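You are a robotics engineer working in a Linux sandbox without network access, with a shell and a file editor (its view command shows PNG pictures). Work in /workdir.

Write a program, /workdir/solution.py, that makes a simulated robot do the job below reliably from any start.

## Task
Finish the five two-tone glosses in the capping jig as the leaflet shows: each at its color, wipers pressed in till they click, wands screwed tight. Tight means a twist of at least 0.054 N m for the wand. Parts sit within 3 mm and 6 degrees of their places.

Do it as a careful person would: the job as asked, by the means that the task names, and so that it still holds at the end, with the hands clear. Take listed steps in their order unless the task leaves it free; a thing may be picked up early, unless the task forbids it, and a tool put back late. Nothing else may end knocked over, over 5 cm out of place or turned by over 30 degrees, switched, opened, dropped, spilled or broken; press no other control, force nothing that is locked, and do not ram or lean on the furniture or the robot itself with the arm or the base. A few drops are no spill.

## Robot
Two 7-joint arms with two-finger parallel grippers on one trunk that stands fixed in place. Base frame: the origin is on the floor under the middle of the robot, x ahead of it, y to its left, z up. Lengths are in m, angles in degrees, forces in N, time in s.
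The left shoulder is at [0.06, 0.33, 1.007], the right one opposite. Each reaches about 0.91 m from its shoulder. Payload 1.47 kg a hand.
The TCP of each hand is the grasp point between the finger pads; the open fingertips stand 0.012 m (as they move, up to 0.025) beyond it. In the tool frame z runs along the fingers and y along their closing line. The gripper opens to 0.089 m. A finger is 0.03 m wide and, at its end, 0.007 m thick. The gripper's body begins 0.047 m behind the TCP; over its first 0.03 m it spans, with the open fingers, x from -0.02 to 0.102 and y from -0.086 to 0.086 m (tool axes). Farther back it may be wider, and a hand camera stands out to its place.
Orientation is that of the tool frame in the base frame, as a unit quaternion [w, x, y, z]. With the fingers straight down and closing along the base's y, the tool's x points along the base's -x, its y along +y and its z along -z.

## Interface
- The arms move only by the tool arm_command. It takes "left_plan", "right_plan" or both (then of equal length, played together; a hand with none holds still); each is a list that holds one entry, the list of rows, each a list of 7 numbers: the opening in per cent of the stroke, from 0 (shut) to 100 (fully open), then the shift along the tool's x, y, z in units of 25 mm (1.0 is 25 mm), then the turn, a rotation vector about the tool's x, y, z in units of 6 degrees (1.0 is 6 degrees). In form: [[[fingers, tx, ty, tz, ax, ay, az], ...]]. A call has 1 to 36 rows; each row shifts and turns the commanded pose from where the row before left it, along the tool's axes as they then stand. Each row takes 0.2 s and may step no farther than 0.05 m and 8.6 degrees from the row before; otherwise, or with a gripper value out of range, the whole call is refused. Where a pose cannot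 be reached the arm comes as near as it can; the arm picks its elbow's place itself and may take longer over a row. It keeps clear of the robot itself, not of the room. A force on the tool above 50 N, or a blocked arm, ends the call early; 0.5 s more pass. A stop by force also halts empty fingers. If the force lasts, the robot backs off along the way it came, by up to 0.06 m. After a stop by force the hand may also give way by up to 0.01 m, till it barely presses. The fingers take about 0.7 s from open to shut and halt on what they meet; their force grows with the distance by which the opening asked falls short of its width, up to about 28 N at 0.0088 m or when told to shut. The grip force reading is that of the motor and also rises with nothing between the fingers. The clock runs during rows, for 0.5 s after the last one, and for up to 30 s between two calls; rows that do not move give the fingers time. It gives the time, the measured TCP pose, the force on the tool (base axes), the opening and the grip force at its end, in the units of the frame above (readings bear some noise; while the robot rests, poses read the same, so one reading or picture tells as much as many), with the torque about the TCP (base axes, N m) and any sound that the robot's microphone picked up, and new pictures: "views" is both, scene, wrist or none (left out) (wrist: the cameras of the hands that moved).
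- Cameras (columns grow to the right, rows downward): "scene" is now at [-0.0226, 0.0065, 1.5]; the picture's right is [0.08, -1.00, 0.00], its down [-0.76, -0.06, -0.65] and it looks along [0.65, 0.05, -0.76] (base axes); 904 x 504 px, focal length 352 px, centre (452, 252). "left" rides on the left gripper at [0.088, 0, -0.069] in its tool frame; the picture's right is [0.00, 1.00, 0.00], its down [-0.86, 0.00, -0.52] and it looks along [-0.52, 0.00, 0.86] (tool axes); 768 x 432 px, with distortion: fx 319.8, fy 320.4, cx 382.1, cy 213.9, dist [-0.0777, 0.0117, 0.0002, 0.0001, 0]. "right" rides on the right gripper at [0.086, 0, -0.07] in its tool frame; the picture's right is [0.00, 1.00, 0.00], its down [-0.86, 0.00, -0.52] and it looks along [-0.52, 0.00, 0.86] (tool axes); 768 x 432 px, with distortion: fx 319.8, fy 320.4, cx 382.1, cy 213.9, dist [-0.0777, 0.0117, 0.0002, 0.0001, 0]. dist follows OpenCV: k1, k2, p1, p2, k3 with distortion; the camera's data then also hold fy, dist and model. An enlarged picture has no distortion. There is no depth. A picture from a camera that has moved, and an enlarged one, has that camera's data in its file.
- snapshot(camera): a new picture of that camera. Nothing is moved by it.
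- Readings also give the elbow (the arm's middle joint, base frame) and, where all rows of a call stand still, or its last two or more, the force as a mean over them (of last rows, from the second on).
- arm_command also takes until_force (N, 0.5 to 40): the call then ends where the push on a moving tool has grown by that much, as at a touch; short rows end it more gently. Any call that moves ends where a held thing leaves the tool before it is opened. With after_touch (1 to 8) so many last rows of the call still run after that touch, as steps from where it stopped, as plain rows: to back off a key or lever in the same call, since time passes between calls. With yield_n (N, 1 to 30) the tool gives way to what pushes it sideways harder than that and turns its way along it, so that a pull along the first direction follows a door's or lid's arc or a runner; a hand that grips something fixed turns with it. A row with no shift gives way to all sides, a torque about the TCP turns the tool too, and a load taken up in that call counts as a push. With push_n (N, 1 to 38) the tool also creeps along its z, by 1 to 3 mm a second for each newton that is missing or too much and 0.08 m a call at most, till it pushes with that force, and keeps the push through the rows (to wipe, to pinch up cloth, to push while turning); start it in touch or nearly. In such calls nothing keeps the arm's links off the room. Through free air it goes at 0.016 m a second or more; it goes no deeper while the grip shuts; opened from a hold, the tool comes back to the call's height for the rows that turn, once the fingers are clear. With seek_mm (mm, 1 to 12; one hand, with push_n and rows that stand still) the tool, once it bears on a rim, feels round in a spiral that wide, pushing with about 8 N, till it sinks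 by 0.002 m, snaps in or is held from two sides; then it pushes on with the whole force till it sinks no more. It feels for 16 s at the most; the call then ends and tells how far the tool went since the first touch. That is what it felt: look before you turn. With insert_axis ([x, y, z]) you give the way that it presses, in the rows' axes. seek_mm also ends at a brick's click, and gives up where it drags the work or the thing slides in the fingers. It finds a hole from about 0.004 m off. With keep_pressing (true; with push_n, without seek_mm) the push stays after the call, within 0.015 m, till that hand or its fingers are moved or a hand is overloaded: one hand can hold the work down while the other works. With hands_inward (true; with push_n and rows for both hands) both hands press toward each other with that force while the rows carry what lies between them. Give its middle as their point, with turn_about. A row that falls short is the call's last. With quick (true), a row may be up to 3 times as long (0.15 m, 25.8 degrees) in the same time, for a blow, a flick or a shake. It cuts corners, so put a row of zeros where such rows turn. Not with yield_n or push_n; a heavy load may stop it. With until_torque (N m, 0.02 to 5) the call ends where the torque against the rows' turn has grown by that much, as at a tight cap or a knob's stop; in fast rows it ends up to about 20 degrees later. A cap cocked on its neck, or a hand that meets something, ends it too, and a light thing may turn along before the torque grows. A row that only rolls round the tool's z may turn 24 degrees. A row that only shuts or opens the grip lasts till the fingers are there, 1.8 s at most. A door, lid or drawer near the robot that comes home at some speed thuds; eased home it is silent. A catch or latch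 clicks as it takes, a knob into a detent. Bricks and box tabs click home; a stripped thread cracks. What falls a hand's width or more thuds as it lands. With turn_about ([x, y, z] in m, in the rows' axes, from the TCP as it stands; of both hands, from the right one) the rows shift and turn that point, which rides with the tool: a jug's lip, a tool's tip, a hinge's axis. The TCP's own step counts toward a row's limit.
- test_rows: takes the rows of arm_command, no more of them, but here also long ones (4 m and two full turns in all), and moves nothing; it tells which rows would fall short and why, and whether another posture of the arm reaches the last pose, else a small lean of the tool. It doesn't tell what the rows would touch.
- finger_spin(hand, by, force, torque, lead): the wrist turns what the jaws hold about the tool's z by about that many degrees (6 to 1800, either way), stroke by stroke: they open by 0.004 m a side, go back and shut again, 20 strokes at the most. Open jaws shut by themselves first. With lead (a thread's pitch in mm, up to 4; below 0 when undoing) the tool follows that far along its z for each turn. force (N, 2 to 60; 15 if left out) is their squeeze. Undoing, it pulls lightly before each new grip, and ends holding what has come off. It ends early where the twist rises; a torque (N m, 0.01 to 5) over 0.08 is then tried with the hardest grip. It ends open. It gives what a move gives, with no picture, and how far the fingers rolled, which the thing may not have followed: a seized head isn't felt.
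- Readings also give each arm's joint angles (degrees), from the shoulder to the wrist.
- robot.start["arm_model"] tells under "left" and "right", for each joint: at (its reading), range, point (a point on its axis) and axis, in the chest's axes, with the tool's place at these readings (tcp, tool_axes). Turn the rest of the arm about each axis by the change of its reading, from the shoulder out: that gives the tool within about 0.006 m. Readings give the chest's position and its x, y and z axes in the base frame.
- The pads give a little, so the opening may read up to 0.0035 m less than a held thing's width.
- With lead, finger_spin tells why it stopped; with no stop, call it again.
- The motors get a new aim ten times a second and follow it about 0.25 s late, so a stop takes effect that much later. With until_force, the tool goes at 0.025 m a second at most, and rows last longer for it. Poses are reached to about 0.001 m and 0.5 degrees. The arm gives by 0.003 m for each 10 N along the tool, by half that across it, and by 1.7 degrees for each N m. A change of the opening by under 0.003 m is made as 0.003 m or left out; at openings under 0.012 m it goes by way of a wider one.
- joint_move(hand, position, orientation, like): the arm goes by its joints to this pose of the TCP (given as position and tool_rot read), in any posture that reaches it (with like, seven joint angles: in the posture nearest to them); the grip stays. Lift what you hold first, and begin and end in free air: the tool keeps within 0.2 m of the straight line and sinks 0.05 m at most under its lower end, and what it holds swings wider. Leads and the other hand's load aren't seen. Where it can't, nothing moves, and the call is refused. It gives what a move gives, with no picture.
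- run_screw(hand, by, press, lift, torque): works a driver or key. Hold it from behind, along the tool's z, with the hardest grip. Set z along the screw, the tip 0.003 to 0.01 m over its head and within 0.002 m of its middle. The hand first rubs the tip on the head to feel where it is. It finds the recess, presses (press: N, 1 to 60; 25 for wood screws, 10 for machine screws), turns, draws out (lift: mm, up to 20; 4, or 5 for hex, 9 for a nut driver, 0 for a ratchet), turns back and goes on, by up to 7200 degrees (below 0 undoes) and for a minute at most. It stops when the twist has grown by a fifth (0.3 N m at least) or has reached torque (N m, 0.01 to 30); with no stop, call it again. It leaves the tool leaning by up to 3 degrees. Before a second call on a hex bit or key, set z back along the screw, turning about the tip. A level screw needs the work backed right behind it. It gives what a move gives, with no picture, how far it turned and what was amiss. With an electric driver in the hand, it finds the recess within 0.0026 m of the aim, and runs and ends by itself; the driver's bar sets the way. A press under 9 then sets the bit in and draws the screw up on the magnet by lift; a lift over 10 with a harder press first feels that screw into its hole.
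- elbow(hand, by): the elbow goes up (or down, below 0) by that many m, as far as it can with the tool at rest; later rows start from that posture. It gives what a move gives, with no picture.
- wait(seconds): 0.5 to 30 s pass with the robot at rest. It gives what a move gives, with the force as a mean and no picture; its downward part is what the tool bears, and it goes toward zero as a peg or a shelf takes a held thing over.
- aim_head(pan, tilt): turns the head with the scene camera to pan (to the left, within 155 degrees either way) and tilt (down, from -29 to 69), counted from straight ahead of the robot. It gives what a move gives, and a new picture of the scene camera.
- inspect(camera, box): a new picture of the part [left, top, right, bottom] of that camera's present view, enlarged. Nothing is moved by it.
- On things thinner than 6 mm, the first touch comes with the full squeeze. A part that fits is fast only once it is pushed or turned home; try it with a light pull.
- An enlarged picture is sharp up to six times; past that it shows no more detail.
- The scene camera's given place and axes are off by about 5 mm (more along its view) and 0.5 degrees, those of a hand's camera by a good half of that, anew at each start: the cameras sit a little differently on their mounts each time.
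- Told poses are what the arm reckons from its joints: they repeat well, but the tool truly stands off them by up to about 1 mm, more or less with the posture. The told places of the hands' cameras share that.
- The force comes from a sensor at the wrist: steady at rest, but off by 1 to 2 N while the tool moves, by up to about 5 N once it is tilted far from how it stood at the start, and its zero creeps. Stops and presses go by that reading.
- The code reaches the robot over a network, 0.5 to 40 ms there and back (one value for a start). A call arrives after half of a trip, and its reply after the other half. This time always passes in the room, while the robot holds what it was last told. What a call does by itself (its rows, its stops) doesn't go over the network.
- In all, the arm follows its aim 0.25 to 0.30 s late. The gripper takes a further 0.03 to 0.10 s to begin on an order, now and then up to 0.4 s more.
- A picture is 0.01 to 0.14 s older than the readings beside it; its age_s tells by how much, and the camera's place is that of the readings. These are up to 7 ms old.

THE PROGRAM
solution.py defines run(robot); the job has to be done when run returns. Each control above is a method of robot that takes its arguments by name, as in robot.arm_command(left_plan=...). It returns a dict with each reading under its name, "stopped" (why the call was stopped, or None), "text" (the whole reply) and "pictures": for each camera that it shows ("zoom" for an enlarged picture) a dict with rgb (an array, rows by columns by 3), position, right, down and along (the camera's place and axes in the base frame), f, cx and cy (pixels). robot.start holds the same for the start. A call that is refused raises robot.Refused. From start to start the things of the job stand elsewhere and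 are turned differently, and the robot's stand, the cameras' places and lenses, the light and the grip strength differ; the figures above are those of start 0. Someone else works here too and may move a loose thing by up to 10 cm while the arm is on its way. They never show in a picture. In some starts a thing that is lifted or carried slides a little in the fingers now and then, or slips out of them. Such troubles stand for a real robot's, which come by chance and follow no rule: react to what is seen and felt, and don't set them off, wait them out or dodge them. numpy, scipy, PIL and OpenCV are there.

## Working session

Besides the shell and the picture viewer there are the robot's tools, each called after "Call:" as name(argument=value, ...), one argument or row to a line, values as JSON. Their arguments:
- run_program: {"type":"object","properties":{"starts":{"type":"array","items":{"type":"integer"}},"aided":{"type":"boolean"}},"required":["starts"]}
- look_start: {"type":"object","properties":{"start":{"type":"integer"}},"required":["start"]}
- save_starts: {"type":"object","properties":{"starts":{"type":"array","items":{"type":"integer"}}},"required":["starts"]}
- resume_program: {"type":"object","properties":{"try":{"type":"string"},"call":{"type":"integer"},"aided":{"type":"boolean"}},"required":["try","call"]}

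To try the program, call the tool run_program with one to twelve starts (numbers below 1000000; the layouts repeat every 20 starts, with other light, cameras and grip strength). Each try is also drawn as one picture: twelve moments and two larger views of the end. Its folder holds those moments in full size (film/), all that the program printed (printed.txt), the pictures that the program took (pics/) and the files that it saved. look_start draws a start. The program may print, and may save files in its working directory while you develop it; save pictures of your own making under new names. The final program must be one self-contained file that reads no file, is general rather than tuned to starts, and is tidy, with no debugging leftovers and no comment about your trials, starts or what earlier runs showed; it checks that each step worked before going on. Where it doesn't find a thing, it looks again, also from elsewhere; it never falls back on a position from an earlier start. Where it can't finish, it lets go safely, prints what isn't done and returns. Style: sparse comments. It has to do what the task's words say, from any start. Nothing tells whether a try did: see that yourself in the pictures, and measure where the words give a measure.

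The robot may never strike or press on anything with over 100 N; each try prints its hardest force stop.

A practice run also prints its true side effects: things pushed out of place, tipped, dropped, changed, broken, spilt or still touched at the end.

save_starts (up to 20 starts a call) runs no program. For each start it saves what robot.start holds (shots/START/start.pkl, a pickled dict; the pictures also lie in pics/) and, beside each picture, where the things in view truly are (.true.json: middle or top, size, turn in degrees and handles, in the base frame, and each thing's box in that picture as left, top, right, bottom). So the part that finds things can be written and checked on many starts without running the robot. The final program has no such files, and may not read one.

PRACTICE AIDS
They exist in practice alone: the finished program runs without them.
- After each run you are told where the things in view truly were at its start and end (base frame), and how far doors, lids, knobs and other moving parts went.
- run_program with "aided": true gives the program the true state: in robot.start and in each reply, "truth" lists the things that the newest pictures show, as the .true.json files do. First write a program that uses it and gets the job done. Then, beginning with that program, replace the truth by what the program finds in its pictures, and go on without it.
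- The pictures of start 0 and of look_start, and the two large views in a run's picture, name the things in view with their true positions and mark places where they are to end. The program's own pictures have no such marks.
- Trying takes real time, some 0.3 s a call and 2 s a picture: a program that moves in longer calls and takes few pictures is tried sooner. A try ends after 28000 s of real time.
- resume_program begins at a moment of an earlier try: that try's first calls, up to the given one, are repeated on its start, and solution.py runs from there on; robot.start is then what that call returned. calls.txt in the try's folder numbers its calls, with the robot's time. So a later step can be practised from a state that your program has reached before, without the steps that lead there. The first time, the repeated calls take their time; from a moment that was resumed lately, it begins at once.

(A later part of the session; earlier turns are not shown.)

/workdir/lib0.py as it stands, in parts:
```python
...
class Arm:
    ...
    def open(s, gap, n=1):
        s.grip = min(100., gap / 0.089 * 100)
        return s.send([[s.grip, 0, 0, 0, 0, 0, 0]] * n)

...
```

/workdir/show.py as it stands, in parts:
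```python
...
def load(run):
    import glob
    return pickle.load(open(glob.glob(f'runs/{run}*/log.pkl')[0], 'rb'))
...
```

```bash
cd /workdir && cat src/p4_job.py
```

```text
# ---------------------------------------------------------------- the job

SEATED_WIPER = 49 * MM
SEATED_WAND = 72.5 * MM
THREAD_PITCH = 3 * MM
FIRM_TWIST = 0.12


class Job:
    def __init__(self, robot):
        self.left, self.right = Hand(robot, 'left'), Hand(robot, 'right')
        self.busy = None
        self.jig = None
        self.tones = None
        self.stock = {kind: [] for kind in (BARREL, WIPER, WAND)}
        self.done = {step: set() for step in ('barrel', 'wiper', 'click', 'wand', 'twist')}

    def use(self, hand):
        if self.busy not in (None, hand):
            self.busy.park()
        self.busy = hand
        return hand

    def open_pockets(self, step):
        return [index for index in range(len(POCKETS)) if index not in self.done[step]]

    def height(self, over_jig):
        return self.jig.p[2] + over_jig

    def pocket(self, index, over_jig=0.0):
        return self.jig @ upright([0, POCKETS[index] * MM, over_jig])

    def clear_height(self, hanging=0.0):
        """The TCP's height at which the fingers, or what hangs from them, pass over all parts."""
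        return self.height(WAND.placed) + 0.014 + max(hanging, 0.035)

    def stand_at(self, hand, offset, lean):
        hand.travel(Pose(facing(self.jig.yaw, lean), self.jig.apply(np.array(offset) * MM)), self.clear_height())

    # ---- looking round

    def find_jig(self, hand):
        for spot in ([0.55, 0.05], [0.62, 0.05], [0.48, 0.05], [0.55, -0.12], [0.55, 0.2]):
            hand.travel(Pose(facing(0, 31), [*spot, 1.06]), 1.06)
            view = hand.look()
            for guess in scan(view, JIG_OUTLINE, JIG_TOP, np.arange(-45, 46, 3), 2 * MM, 3):
                pose, share = self.fit_jig(view, guess)
                if share > 0.87:
                    self.jig = pose
                    return
        raise Trouble('the jig was not found')

    @staticmethod
    def fit_jig(view, guess, span=8):
        sights = [(view, jig_outline)]
        freedoms = np.vstack([shifts(X, Y, UP), turns(UP)])
        pose = search(sights, guess, freedoms, (span, span, 1.5 * span, span // 4), (span / 4, span / 4, span / 3, 1),
                      span / 6 * MM)
        return refine(sights, pose, freedoms, (9, 9, 9, 3), (5, 3, 3, 2))

    def calibrate(self, hand):
        for offset in ([-90, 0, 56], [-60, 0, 120], [-90, 70, 56], [-90, -70, 56]):
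            self.stand_at(hand, offset, 31)
            if hand.calibrate():
                return
        raise Trouble(f'the {hand.name} camera does not show the fingers clearly')

    def read_jig(self, hand):
        """Measures the jig from close by and gives the hues of its labels."""
        for offset in ([-125, 0, 80], [-125, 0, 120], [-150, 20, 100]):
            self.stand_at(hand, offset, 31)
            view = hand.look(self.jig.apply(JIG_OUTLINE[:, :3]), 15 * MM)
            pose, share = self.fit_jig(view, self.jig)
            labels = [hue(view.colours(pose.apply(patch(np.array([-32, y, -17]), 8 * Y, 3 * UP)))) for y in POCKETS]
            if share > 0.8 and all(strength > 0.2 for _, strength in labels):
                self.jig = pose
                return [angle for angle, _ in labels]
        raise Trouble('the labels of the jig could not be read')

    def in_jig(self, point):
        x, y, _ = self.jig.inverse().apply(point)
        return abs(x) < 0.035 and abs(y) < 0.133

    def survey(self, hand, kind):
        """Finds the parts of a kind that are still to be put in; gives them with the views that showed them."""
        wanted = len(POCKETS) - len(self.done[kind.name])
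        found = []
        hand.open_to(STROKE)
        for shift in ([0, 0], [-60, -60 * hand.side], [60, 60 * hand.side], [-60, 60 * hand.side], [60, -60 * hand.side]):
            middle = self.jig.apply(kind.tray + np.array([*shift, 0]) * MM) + UP * kind.stored
            stand = np.array([middle[0] + 0.04, middle[1], 1.06 if hand is self.left else 0.96])
            hand.travel(Pose(facing(0, hand.lean_for([(stand, 0)], 12)), stand), stand[2])
            view = hand.look(middle + np.array([[0.09, 0.17, 0], [-0.09, -0.17, 0]]), 0.02)
            for pose in find_parts(view, kind, middle[2]):
                if not self.in_jig(pose.p) and all(apart(pose.p, other.p) > 0.015 for other, _ in found):
                    found.append((pose, view))
            if len(found) >= wanted:
                break
        hand.open_to(kind.opening)
        if not found:
            raise Trouble(f'no {kind.name} was found')
        self.stock[kind] = sorted((pose for pose, _ in found), key=lambda pose: pose.p[1] * hand.side)
        return found

    def match_colours(self, hand, labels):
        hues = [barrel_hue(view, pose)[0] for pose, view in self.survey(hand, BARREL)]
        self.tones = list(labels)
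        for barrel, index in zip(*linear_sum_assignment(wrap(np.subtract.outer(hues, labels)) ** 2)):
            self.tones[index] = hues[barrel]

    # ---- picking up

    def heading_for(self, hand, kind, pose):
        return wrap(pose.yaw, 90) if kind.square else hand.heading_to(pose.p)

    @staticmethod
    def grasp_of(kind, pose, heading, lean):
        R = facing(heading, lean)
        return Pose(R, pose.p - UP * kind.depth - R @ kind.pinch)

    def plan_grasp(self, hand, kind, part, indices):
        """A grasp whose lean also reaches these pockets."""
        places = [part] + [self.pocket(index) for index in indices]
        height = self.clear_height(kind.length)
        stations = [(np.array([*pose.p[:2], height]), self.heading_for(hand, kind, pose)) for pose in places]
        return self.grasp_of(kind, part, stations[0][1], hand.lean_for(stations, kind.least_lean))

    def pick(self, hand, kind, index=None):
        """Takes a part and lifts it; gives its pose in the hand and its pocket."""
        for _ in range(6):
            if not self.stock[kind]:
                self.survey(hand, kind)
            if abs(hand.opening - kind.opening) > MM:
                hand.open_to(kind.opening)
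            part = self.stock[kind].pop(0)
            over = self.plan_grasp(hand, kind, part, [] if kind.square else [index]).raised(kind.depth + 0.032)
            hand.travel(over, self.clear_height())
            view = hand.look([part.p, part.p - UP * kind.length], 0.028)
            part, share = locate(view, kind.outline, part, 6, 8 * kind.square)
            if share < 0.55 or not kind.looks_right(view, part):
                self.stock[kind] = []
                continue
            if kind.square:
                tone = barrel_hue(view, part)[0]
                index = min(self.open_pockets('barrel'), key=lambda k: abs(wrap(self.tones[k] - tone)))
            grasp = self.plan_grasp(hand, kind, part, [index])
            hand.move(grasp.raised(kind.depth + 0.03), step=0.02)
            hand.home_in(grasp, [kind.depth / MM + 20])
            blocked = hand.move(grasp, step=0.005, until_force=4)
            if not blocked:
                hand.open_to(0.0)
                if abs(hand.gap - kind.width) < 2 * MM:
                    held = hand.pose.inverse() @ upright(part.p, grasp.yaw)
                    held.p[1] = 0.0
                    hand.move(hand.aim.raised(0.012), step=0.004, rest=0)
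                    return held, index
                hand.open_to(kind.opening)
            hand.move(over, step=0.02)
            self.stock[kind] = []
        raise Trouble(f'no {kind.name} could be picked up')

    def fit_held(self, hand, kind, held, view):
        """The pose of a part in the hand, where it may have slid or swung; None if it is gone."""
        if abs(hand.gap - kind.width) > 3 * MM:
            return None
        tool = hand.pose
        sights = [(view, kind.outline)]
        freedoms = np.vstack([shifts(*tool.R.T), turns(tool.R[:, 1])])
        guesses = [tool @ held, search(sights, tool @ held, freedoms, (6, 0, 12, 10), (0.75, 1, 1, 2), 0.4 * MM)]
        (kept, kept_share), (slid, slid_share) = (
            refine(sights, guess, freedoms, (3, 0.1, 3, 0.5), (8, 5, 3, 3, 2)) for guess in guesses)
        return tool.inverse() @ (slid if slid_share > kept_share + 0.03 else kept)

    # ---- putting in

    def aim_at(self, hand, kind, held, index):
        """Carries a part to its place and measures both there. Gives the held pose and where the part's top goes."""
        mouth = self.pocket(index, {BARREL: 0.0, WIPER: BARREL.placed, WAND: SEATED_WIPER}[kind])
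        heading = self.heading_for(hand, kind, mouth)
        waiting = upright(mouth.p + UP * (kind.length + 0.012) - level(heading) * 0.018 * (not kind.square), heading)
        hand.travel(waiting @ held.inverse(), self.clear_height(kind.length))
        top = (hand.pose @ held).p
        view = hand.look([top, top - UP * kind.length, mouth.p, mouth.p - UP * 0.02], 0.035 if kind.square else 0.018)
        held = self.fit_held(hand, kind, held, view)
        if held is None:
            raise Trouble(f'a {kind.name} slipped out')
        if kind is BARREL:
            jig, share = self.fit_jig(view, self.jig, 3)
            found = (jig @ self.jig.inverse() @ mouth).shifted(-0.4 * MM * level(heading))
        else:
            found, share = locate(view, neck_outline if kind is WIPER else flange_outline, mouth, 3)
        return held, upright(found.p + UP * (self.height(kind.placed) - mouth.p[2]), heading)

    def insert(self, hand, kind, held, index):
        sink = {BARREL: 24, WIPER: 13, WAND: 55}[kind] * MM
        slack = {BARREL: 2, WIPER: 9, WAND: 3}[kind] * MM
        for attempt in range(7):
            held, seat = self.aim_at(hand, kind, held, index)
            target = seat.shifted(level(72 * attempt) * 0.7 * MM * (attempt > 1)) @ held.inverse()
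            hand.move(target.raised(sink + 0.012))
            hand.home_in(target.raised(sink), (7, 3))
            hand.move(target.raised(0.004 if kind is WIPER else -0.002), step=0.003, until_force=4)
            if (hand.pose @ held).p[2] - seat.p[2] < slack:
                hand.open_to(kind.opening)
                return seat
            hand.move(target.raised(sink + 0.012), step=0.01)
        raise Trouble(f'a {kind.name} would not go in')

    def press(self, hand, seat, index):
        """Presses a wiper home with the lower edge of the fingertips."""
        heading = hand.heading_to(seat.p)
        lean = hand.lean_for([(seat.p + UP * 0.06, heading)], 3)
        R = facing(heading, lean)
        touch = Pose(R, seat.p - R @ np.array([-min(lean * 2, 12.5) * MM, 0, fingertip(0.01)]))
        hand.move(hand.aim.raised(0.025), step=0.01, rest=0)
        hand.open_to(0.01)
        hand.move(touch.raised(0.015))
        hand.sounds = ''
        hand.move(touch.raised(-0.004), step=0.003, until_force=3)
        for force in (23, 32):
            hand.move(hand.aim.raised(-0.032), step=0.001, until_force=force)
            if 'snap' in hand.sounds:
                self.done['click'].add(index)
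                break
        hand.move(touch.raised(0.02), step=0.01, rest=0)
        if index not in self.done['click']:
            raise Trouble('a wiper did not click')

    def tighten(self, hand, index):
        cap = self.pocket(index, WAND.placed)
        heading = hand.heading_to(cap.p)
        swing = 70 if hand.lean_for([(cap.p + UP * 0.05, heading)]) == 0 else 45
        lean = hand.lean_for([(cap.p + UP * 0.05, heading + k * swing) for k in (-1, 0, 1)])
        if abs(hand.opening - WAND.opening) > MM:
            hand.open_to(WAND.opening)
        hand.travel(self.grasp_of(WAND, cap, heading, lean).raised(0.045), self.clear_height())
        view = hand.look([cap.p, cap.p - UP * 0.06], 0.025)
        cap, share = locate(view, wand_outline, cap, 3)

        def station(angle, turned):
            sunk = min(THREAD_PITCH * turned / 360, WAND.placed - SEATED_WAND)
            return self.grasp_of(WAND, cap.raised(-sunk), heading + swing - angle, lean)

        def sweep(first, last):
            return np.linspace(first, last, math.ceil(abs(last - first) / 8) + 1)[1:]

        hand.move(station(0, 0).raised(0.045))
        hand.home_in(station(0, 0), [34])
        if hand.move(station(0, 0), step=0.005, until_force=4):
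            raise Trouble('the fingers did not get round a cap')
        angle = turned = 0.0
        snug = False
        while index not in self.done['twist']:
            if turned > 1100:
                raise Trouble('a wand did not come tight')
            if angle > 2 * swing - 30:
                hand.move(*[station(a, turned) for a in sweep(angle, 0)])
                angle = 0.0
            unloaded = hand.torque[2]
            hand.open_to(0.0)
            if snug:
                snug = False
                for step in range(20):
                    hand.move(hand.aim.turned(turn(-1.5 * UP), cap.p))
                    twist = hand.torque[2] - unloaded
                    if twist >= FIRM_TWIST:
                        self.done['twist'].add(index)
                    if twist >= FIRM_TWIST or (step > 6 and twist < 0.03):
                        break
            else:
                snug = hand.move(*[station(a, turned + a - angle) for a in sweep(angle, 2 * swing)], until_torque=0.05)
            loaded = hand.torque[2]
            hand.open_to(WAND.opening)
            snug = snug or loaded - hand.torque[2] > 0.035
            reached = wrap(heading - hand.pose.yaw) + swing
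            angle, turned = reached, turned + max(reached - angle, 10)
        hand.move(hand.aim.raised(0.045), step=0.015, rest=0)

    def run(self):
        for hand in (self.left, self.right):
            hand.get_ready()
        hand = self.use(self.left)
        self.find_jig(hand)
        self.calibrate(hand)
        self.match_colours(hand, self.read_jig(hand))
        while len(self.done['barrel']) < len(POCKETS):
            held, index = self.pick(hand, BARREL)
            self.insert(hand, BARREL, held, index)
            self.done['barrel'].add(index)
        hand = self.use(self.right)
        self.calibrate(hand)
        pose, share = self.fit_jig(hand.look(self.jig.apply(JIG_OUTLINE[:, :3]), 15 * MM), self.jig, 4)
        if share > 0.5:
            self.jig = pose
        far_first = range(len(POCKETS) - 1, -1, -1)
        for index in far_first:
            seat = self.insert(hand, WIPER, *self.pick(hand, WIPER, index))
            self.done['wiper'].add(index)
            self.press(hand, seat, index)
        for index in far_first:
            self.insert(hand, WAND, *self.pick(hand, WAND, index))
            self.done['wand'].add(index)
        for index in range(len(POCKETS)):
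            self.tighten(self.use(self.left if self.pocket(index).p[1] > 0 else self.right), index)
        self.use(None)


def run(robot):
    job = Job(robot)
    try:
        job.run()
    except (Trouble, robot.Refused) as trouble:
        print('Not finished:', trouble)
```

```bash
cd /workdir && cat t_wip3.py && cat lg.sh && cat dv.py && ls && ls shots | head -30 && cat shots/8/pics/*scene*.true.json | head -c 3000
```

```text
from dv import *
import pickle,time,sys
D=pickle.load(open('wipers.pkl','rb'))
rng=np.random.default_rng(int(sys.argv[1]))
def wo(pose, eye):
    eye = seen_from(pose, eye); b=bearing(eye)
    skirt, bore = arc(6.07, -13.4, 20, b, 150), arc(3.3, -15.8, 30)
    return np.vstack([arc(8.63, 0, 14, b, 110), arc(8.63, 0, 14, b + 180, 110), arc(5.8, 0, 28), unhidden(arc(8.63,-float(sys.argv[2]),12,b,100),eye,8.63,0),
                      unhidden(skirt, eye, 8.7, -2), bore[sight_radius(bore, eye, 0) < 5.5]])
def fit(view,tool,guess,kind,cock):
    sights=[(view,wo)]
    x,y,z=tool.R.T
    tilts=turns(y,np.cross(y,UP))
    freedoms=np.vstack([shifts(x,y,z),tilts])
    slid=search(sights,guess,freedoms,(6,0,12,10,0),(.75,1,1,2,1),.4*MM)
    slid=Pose(guess.R,slid.p)
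    G=[guess]+[Pose(R,p) for R,p in zip(*varied(slid,tilts,list(itertools.product((0,-4,4,-8,8,-12,12),(0,-5,5)))))]
    out=[refine(sights,g,freedoms,(3,.3,3,2,2),(5,4,3,3,2)) for g in G]
    return max(out,key=lambda o:o[1]-.004*angle_between(o[0].R[:,2],guess.R[:,2]))
ims=[];E=[];t0=time.time()
for e in D:
    v=mkview(e); f=max(e['fits'][:2],key=lambda f:f['share']-0.02*angle_between(f['R'][:,2],UP))
    g=Pose(e['fits'][0]['R'],f['p']+v.tool.R@(rng.uniform(-1,1,3)*[3,0,4]*MM))
    g=upright(g.p,g.yaw)
    pose,sh=fit(v,v.tool,g,WIPER,True)
    t=e['t']; c=pose.apply(UP*-.008)
    r=rotvec(upright(pose.p,pose.yaw).R.T@pose.R)
    tilt=angle_between(pose.R[:,2],UP)
    E.append([tilt-t['tilt'],sh,*((c-t['centre'])*1000)])
    if abs(tilt-t['tilt'])>1.2 or sh<.6:
        print(e['run'],e['n'],'true',t['tilt'],'roll,pitch',r[:2],'share',round(sh,2),(c-t['centre'])*1000)
        ims.append(overlay(v,wo,pose,f"{e['n']} t{t['tilt']} {r[:2]}",crop=(256,300)))
E=np.array(E); print(E.mean(0),E.std(0),E.min(0),E.max(0),(time.time()-t0)/len(D))
while len(ims)%6 or not ims: ims.append(np.zeros((300,256,3),np.uint8))
cv2.imwrite('v/a.png',np.vstack([np.hstack(ims[i:i+6]) for i in range(0,min(18,len(ims)),6)]))
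#!/bin/bash
# lg.sh run from to
awk -v a=$2 -v b=$3 '{ if ($1 ~ /^[0-9]+$/) n=$1; if (n>=a && n<=b) print }' runs/$1*/log.txt | sed 's/stopped in row \([0-9]*\).*as/STOP\1/; s/gf=[-0-9.]* //; s/tilt=0.0 //; s/{.camera.*//; s/until_//; s/moved=\[[^]]*\] //; s/_outline//' | tr -s ' ' | cut -c1-190
from prog import *
import show
np.set_printoptions(precision=2, suppress=True, linewidth=200)
def mkview(e):
    v = View(dict(rgb=cv2.imdecode(e['png'], 1), f=e['focal'][0], fy=e['focal'][1], cx=e['centre'][0] + .5, cy=e['centre'][1] + .5), Pose(*e['camera']))
    v.radial = e['radial']; v.entry = e
    v.tool = v.camera @ Pose(*e['mount']).inverse()
    return v
def overlay(v, shape, pose, label='', scale=1, crop=False):
    im = (255 * (v.rgb[:, :, ::-1] / 255.) ** .7).astype(np.uint8).copy()
    o = shape(pose, v.camera.p); uv = v.project(pose.apply(o[:, :3]))
    if crop:
        lo = np.maximum(uv.min(0) - 25, 0).astype(int); hi = (uv.max(0) + 25).astype(int)
        im = im[lo[1]:hi[1], lo[0]:hi[0]]; scale = min(crop[0] / im.shape[1], crop[1] / im.shape[0]); uv = uv - lo
    im = cv2.resize(im, None, fx=scale, fy=scale, interpolation=cv2.INTER_CUBIC)
    for u, w in (uv + .5) * scale - .5: cv2.circle(im, (int(round(u)), int(round(w))), 1, (0, 0, 255), -1)
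    if crop:
        out = np.zeros((crop[1], crop[0], 3), np.uint8); out[:im.shape[0], :im.shape[1]] = im[:crop[1], :crop[0]]; im = out
    cv2.putText(im, label, (3, 14), 0, 0.45, (0, 255, 255), 1)
    return im
def joint(shape, m, data, reaches=(4, 3, 3, 2, 2), sig=0.5):
    m = np.array(m, float); m0 = m.copy(); nm = len(m)
    for reach in reaches:
        R_, r_, w_ = [], [], []; col = nm; N = nm + sum(len(d[2]) for d in data)
        for v, pose, free in data:
            o = shape(m, pose, v.camera.p); nf = len(free)
            uv, n = v.normals(*placed(o, *varied(pose, free, np.vstack([np.zeros(nf), 0.05 * np.eye(nf)]))))
            off, st = v.snap(uv[0], n[0], o[:, 6], reach)
            A = np.zeros((len(o), N)); A[:, col:col + nf] = (((uv[1:] - uv[0]) * n[0]).sum(-1) / 0.05).T; col += nf
            for k in range(nm):
                mm = m.copy(); mm[k] += 1e-5; o2 = shape(mm, pose, v.camera.p)
                if len(o2) == len(o): A[:, k] = ((v.project(pose.apply(o2[:, :3])) - uv[0]) * n[0]).sum(-1) / 1e-5
            R_.append(A); r_.append(off); w_.append(st ** 2 / (st ** 2 + .04 ** 2))
        A, r, w0 = np.vstack(R_), np.concatenate(r_), np.concatenate(w_); d = np.zeros(N)
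        P = np.diag(np.r_[np.full(nm, 1 / sig ** 2), np.full(N - nm, .01)])
        for sc in (2, 1, .6): w = w0 / (1 + ((r - A @ d) / sc) ** 2) ** 1.5; d = np.linalg.solve((A.T * w) @ A + P, (A.T * w) @ r - P @ np.r_[m - m0, np.zeros(N - nm)])
        m += d[:nm]; col = nm
        for D in data:
            R, p = varied(D[1], D[2], d[col:col + len(D[2])]); col += len(D[2]); D[1] = Pose(R[0], p[0])
    res = r - A @ d
    print('m', m, 'share', np.mean((w0 > .28) & (abs(res) < 1.2)).round(2))
    print('support', [round(float(w[abs(A[:, k]) > 1e-3].mean()), 2) if (abs(A[:, k]) > 1e-3).any() else 0 for k in range(nm)])
    return m
__pycache__
build.sh
dv.py
fing6.pkl
fing7.pkl
fingerfit.py
fingerfit2.py
fingerfit3.py
jigfit.py
lg.sh
lib0.py
mont.py
mounts.pkl
partfit.py
pics
prog.py
runs
shots
show.py
solution.py
src
start0
t_dims.py
t_held.py
t_jz.py
t_m.py
t_scan.py
t_wip.py
t_wip2.py
t_wip3.py
t_wip4.py
tools.py
tw.py
v
wipers.pkl
0
1
10
11
12
13
14
15
16
17
18
19
2
3
4
5
6
7
8
9
{"time_s": 0.0, "things": [{"name": "glitter gloss barrel", "centre": [0.495, 0.343, 0.799], "size": [0.024, 0.024, 0.071], "yaw": -99.0, "tilt": 0, "foot_top_z": [0.764, 0.835], "box": [439, 262, 452, 286]}, {"name": "glitter gloss barrel", "centre": [0.494, 0.251, 0.799], "size": [0.024, 0.024, 0.071], "yaw": -95.0, "tilt": 0, "foot_top_z": [0.764, 0.835], "box": [458, 246, 470, 269]}, {"name": "glitter gloss barrel", "centre": [0.496, 0.435, 0.799], "size": [0.024, 0.024, 0.071], "yaw": -91.0, "tilt": 0, "foot_top_z": [0.764, 0.835], "box": [420, 279, 433, 305]}, {"name": "glitter gloss barrel", "centre": [0.471, 0.297, 0.799], "size": [0.024, 0.024, 0.071], "yaw": -87.0, "tilt": 0, "foot_top_z": [0.764, 0.835], "box": [456, 257, 468, 283]}, {"name": "glitter gloss barrel", "centre": [0.472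, 0.389, 0.799], "size": [0.024, 0.024, 0.071], "yaw": -83.0, "tilt": 0, "foot_top_z": [0.764, 0.835], "box": [438, 273, 450, 300]}, {"name": "wiper", "centre": [0.497, -0.144, 0.772], "size": [0.017, 0.016, 0.016], "yaw": -107.0, "tilt": 0, "foot_top_z": [0.764, 0.78]}, {"name": "wand", "centre": [0.574, -0.167, 0.809], "size": [0.024, 0.024, 0.083], "yaw": -107.0, "tilt": 0, "foot_top_z": [0.767, 0.85], "box": [507, 174, 514, 187]}, {"name": "wiper", "centre": [0.484, -0.188, 0.772], "size": [0.017, 0.016, 0.016], "yaw": -107.0, "tilt": 0, "foot_top_z": [0.764, 0.78]}, {"name": "wand", "centre": [0.56, -0.211, 0.809], "size": [0.024, 0.024, 0.083], "yaw": -107.0, "tilt": 0, "foot_top_z": [0.767, 0.85], "box": [517, 170, 525, 183]}, {"name": "wiper", "centre": [0.471, -0.232, 0.772], "size": [0.017, 0.016, 0.016], "yaw": -107.0, "tilt": 0, "foot_top_z": [0.764, 0.78]}, {"name": "wand", "centre": [0.547, -0.255, 0.809], "size": [0.024, 0.024, 0.083], "yaw": -107.0, "tilt": 0, "foot_top_z": [0.767, 0.85], "box": [526, 165, 534, 178]}, {"name": "wiper", "centre": [0.457, -0.276, 0.772], "size": [0.017, 0.016, 0.016], "yaw": -107.0, "tilt": 0, "foot_top_z": [0.764, 0.78]}, {"name": "wand", "centre": [0.534, -0.299, 0.809], "size": [0.024, 0.024, 0.083], "yaw": -107.0, "tilt": 0, "foot_top_z": [0.767, 0.85], "box": [536, 161, 544, 174]}, {"name": "wiper", "centre": [0.444, -0.32, 0.772], "size": [0.017, 0.016, 0.016], "yaw": -107.0, "tilt": 0, "foot_top_z": [0.764, 0.78]}, {"name": "wand", "centre": [0.52, -0.343, 0.809], "size": [0.024, 0.024, 0.083], "yaw": -107.0, "tilt": 0, "foot_top_z": [0.767, 0.85], "box": [545, 157, 553, 170]}, {"name": "wand tray", "centre": [0.514, -0.245, 0.787], "size": [0.25, 0.16, 0.054], "yaw": -107.0, "tilt": 0, "foot_top_z": [0.76, 0.814], "box":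 [494, 167, 578, 216]}]}
```

View /workdir/start0/pics/000_scene.png

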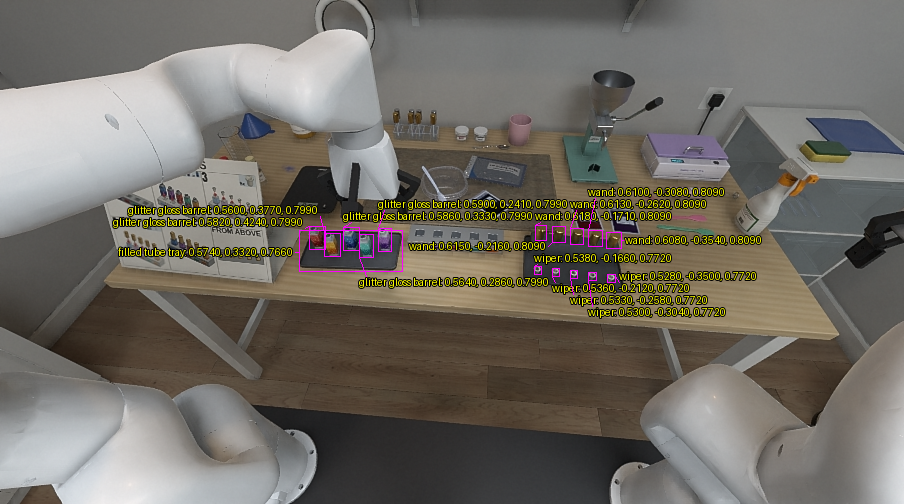

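```bash
cd /workdir && cat > t_lay.py <<'E'
import json,glob,numpy as np
for s in range(20):
    T={}
    for f in glob.glob(f'shots/{s}/pics/*.true.json'):
        for t in json.load(open(f))['things']:
            T[(t['name'],tuple(t['centre']))]=t
    names=sorted({k[0] for k in T})
    b=sorted([t for t in T.values() if 'barrel' in t['name']],key=lambda t:t['centre'][1])
    o=[(t['name'],t['centre'][:2],t['yaw'],t['size'][:2]) for t in T.values() if 'tray' in t['name'] or 'leaf' in t['name'] or 'jig' in t['name']]
    print(s,[(t['centre'][0],t['centre'][1],round((t['yaw']+45)%90-45)) for t in b]); print('    ',o)
print(names)
E
python3 t_lay.py; ls runs; ls runs/015_start28
```

```text
0 [(0.59, 0.241, -1), (0.564, 0.286, 7), (0.586, 0.333, -5), (0.56, 0.377, 11), (0.582, 0.424, 3)]
     [('filled tube tray', [0.574, 0.332], -87.0, [0.26, 0.13])]
1 [(0.622, 0.305, -1), (0.595, 0.35, 7), (0.616, 0.397, -5), (0.59, 0.442, 11), (0.611, 0.489, 3)]
     [('wand tray', [0.562, -0.218], -82.0, [0.25, 0.16])]
2 [(0.494, 0.149, -3), (0.469, 0.194, 5), (0.492, 0.241, -7), (0.467, 0.286, 9), (0.489, 0.332, 1)]
     [('wand tray', [0.513, -0.374], -97.0, [0.25, 0.16])]
3 [(0.616, 0.199, -7), (0.595, 0.246, 1), (0.621, 0.291, -11), (0.6, 0.338, 5), (0.626, 0.383, -3)]
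     [('capping leaflet', [0.599, 0.659], -92.0, [0.42, 0.193])]
4 [(0.584, 0.251, -13), (0.568, 0.3, -5), (0.599, 0.341, -17), (0.583, 0.391, -1), (0.614, 0.432, -9)]
     [('filled tube tray', [0.587, 0.343], -99.0, [0.26, 0.13])]
5 [(0.523, 0.145, -14), (0.508, 0.194, -6), (0.54, 0.235, -18), (0.525, 0.285, -2), (0.557, 0.326, -10)]
     [('filled tube tray', [0.528, 0.238], -100.0, [0.26, 0.13])]
6 [(0.532, 0.35, -14), (0.516, 0.4, -6), (0.548, 0.441, -18), (0.532, 0.49, -2), (0.564, 0.532, -10)]
     [('filled tube tray', [0.536, 0.443], -100.0, [0.26, 0.13])]
7 [(0.508, 0.158, 0), (0.481, 0.202, 8), (0.502, 0.25, -4), (0.476, 0.294, 12), (0.497, 0.341, 4)]
     [('filled tube tray', [0.49, 0.249], -86.0, [0.26, 0.13])]
8 [(0.494, 0.251, -5), (0.471, 0.297, 3), (0.495, 0.343, -9), (0.472, 0.389, 7), (0.496, 0.435, -1)]
     [('wand tray', [0.514, -0.245], -107.0, [0.25, 0.16])]
9 [(0.585, 0.307, -8), (0.564, 0.354, 0), (0.591, 0.398, -12), (0.57, 0.446, 4), (0.598, 0.49, -4)]
     [('wand tray', [0.58, -0.203], -80.0, [0.25, 0.16])]
10 [(0.624, 0.298, -1), (0.598, 0.343, 7), (0.619, 0.39, -5), (0.593, 0.434, 11), (0.615, 0.482, 3)]
     [('capping jig', [0.625, 0.1], -90.0, [0.26, 0.064])]
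11 [(0.572, 0.247, -12), (0.555, 0.296, -4), (0.585, 0.338, -16), (0.568, 0.387, 0), (0.598, 0.429, -8)]
     [('capping jig', [0.625, 0.05], -90.0, [0.26, 0.064])]
12 [(0.672, 0.303, 5), (0.641, 0.344, 13), (0.658, 0.394, 1), (0.627, 0.435, 17), (0.643, 0.484, 9)]
     []
13 [(0.71, 0.255, -1), (0.683, 0.3, 7), (0.705, 0.347, -5), (0.678, 0.391, 11), (0.699, 0.439, 3)]
     [('capping jig', [0.725, 0.05], -90.0, [0.26, 0.064])]
14 [(0.652, 0.302, 9), (0.618, 0.341, 17), (0.631, 0.391, 5), (0.597, 0.43, 21), (0.61, 0.481, 13)]
     []
15 [(0.511, 0.149, -16), (0.497, 0.199, -8), (0.53, 0.239, -20), (0.516, 0.289, -4), (0.548, 0.329, -12)]
     [('wand tray', [0.51, -0.353], -106.0, [0.25, 0.16])]
16 [(0.643, 0.187, -5), (0.62, 0.233, 3), (0.644, 0.279, -9), (0.621, 0.325, 7), (0.645, 0.371, -1)]
     [('filled tube tray', [0.632, 0.279], -91.0, [0.26, 0.13])]
17 [(0.523, 0.139, -5), (0.5, 0.185, 3), (0.525, 0.231, -9), (0.502, 0.277, 7), (0.527, 0.323, -1)]
     [('wand tray', [0.501, -0.34], -79.0, [0.25, 0.16])]
18 [(0.542, 0.206, 2), (0.513, 0.249, 10), (0.532, 0.297, -2), (0.503, 0.34, 14), (0.522, 0.388, 6)]
     [('wand tray', [0.544, -0.281], -92.0, [0.25, 0.16])]
19 [(0.723, 0.195, 0), (0.696, 0.239, 8), (0.717, 0.286, -4), (0.69, 0.331, 12), (0.711, 0.378, 4)]
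     [('wand tray', [0.644, -0.276], -91.0, [0.25, 0.16])]
['glitter gloss barrel', 'wand', 'wand tray', 'wiper']
002_start7
003_start7
004_start7
005_start7
006_start7
007_start7
008_start7
009_start10
009_start13
009_start17
009_start3
009_start6
009_start7
010_start3
011_start13
012_start6
013_start6
014_start13
014_start3
014_start6
014_start7
015_start20
015_start21
015_start22
015_start24
015_start25
015_start28
015_start29
015_start33
calls.txt
film
film.png
log.pkl
log.txt
pics
printed.txt
solution.py
```

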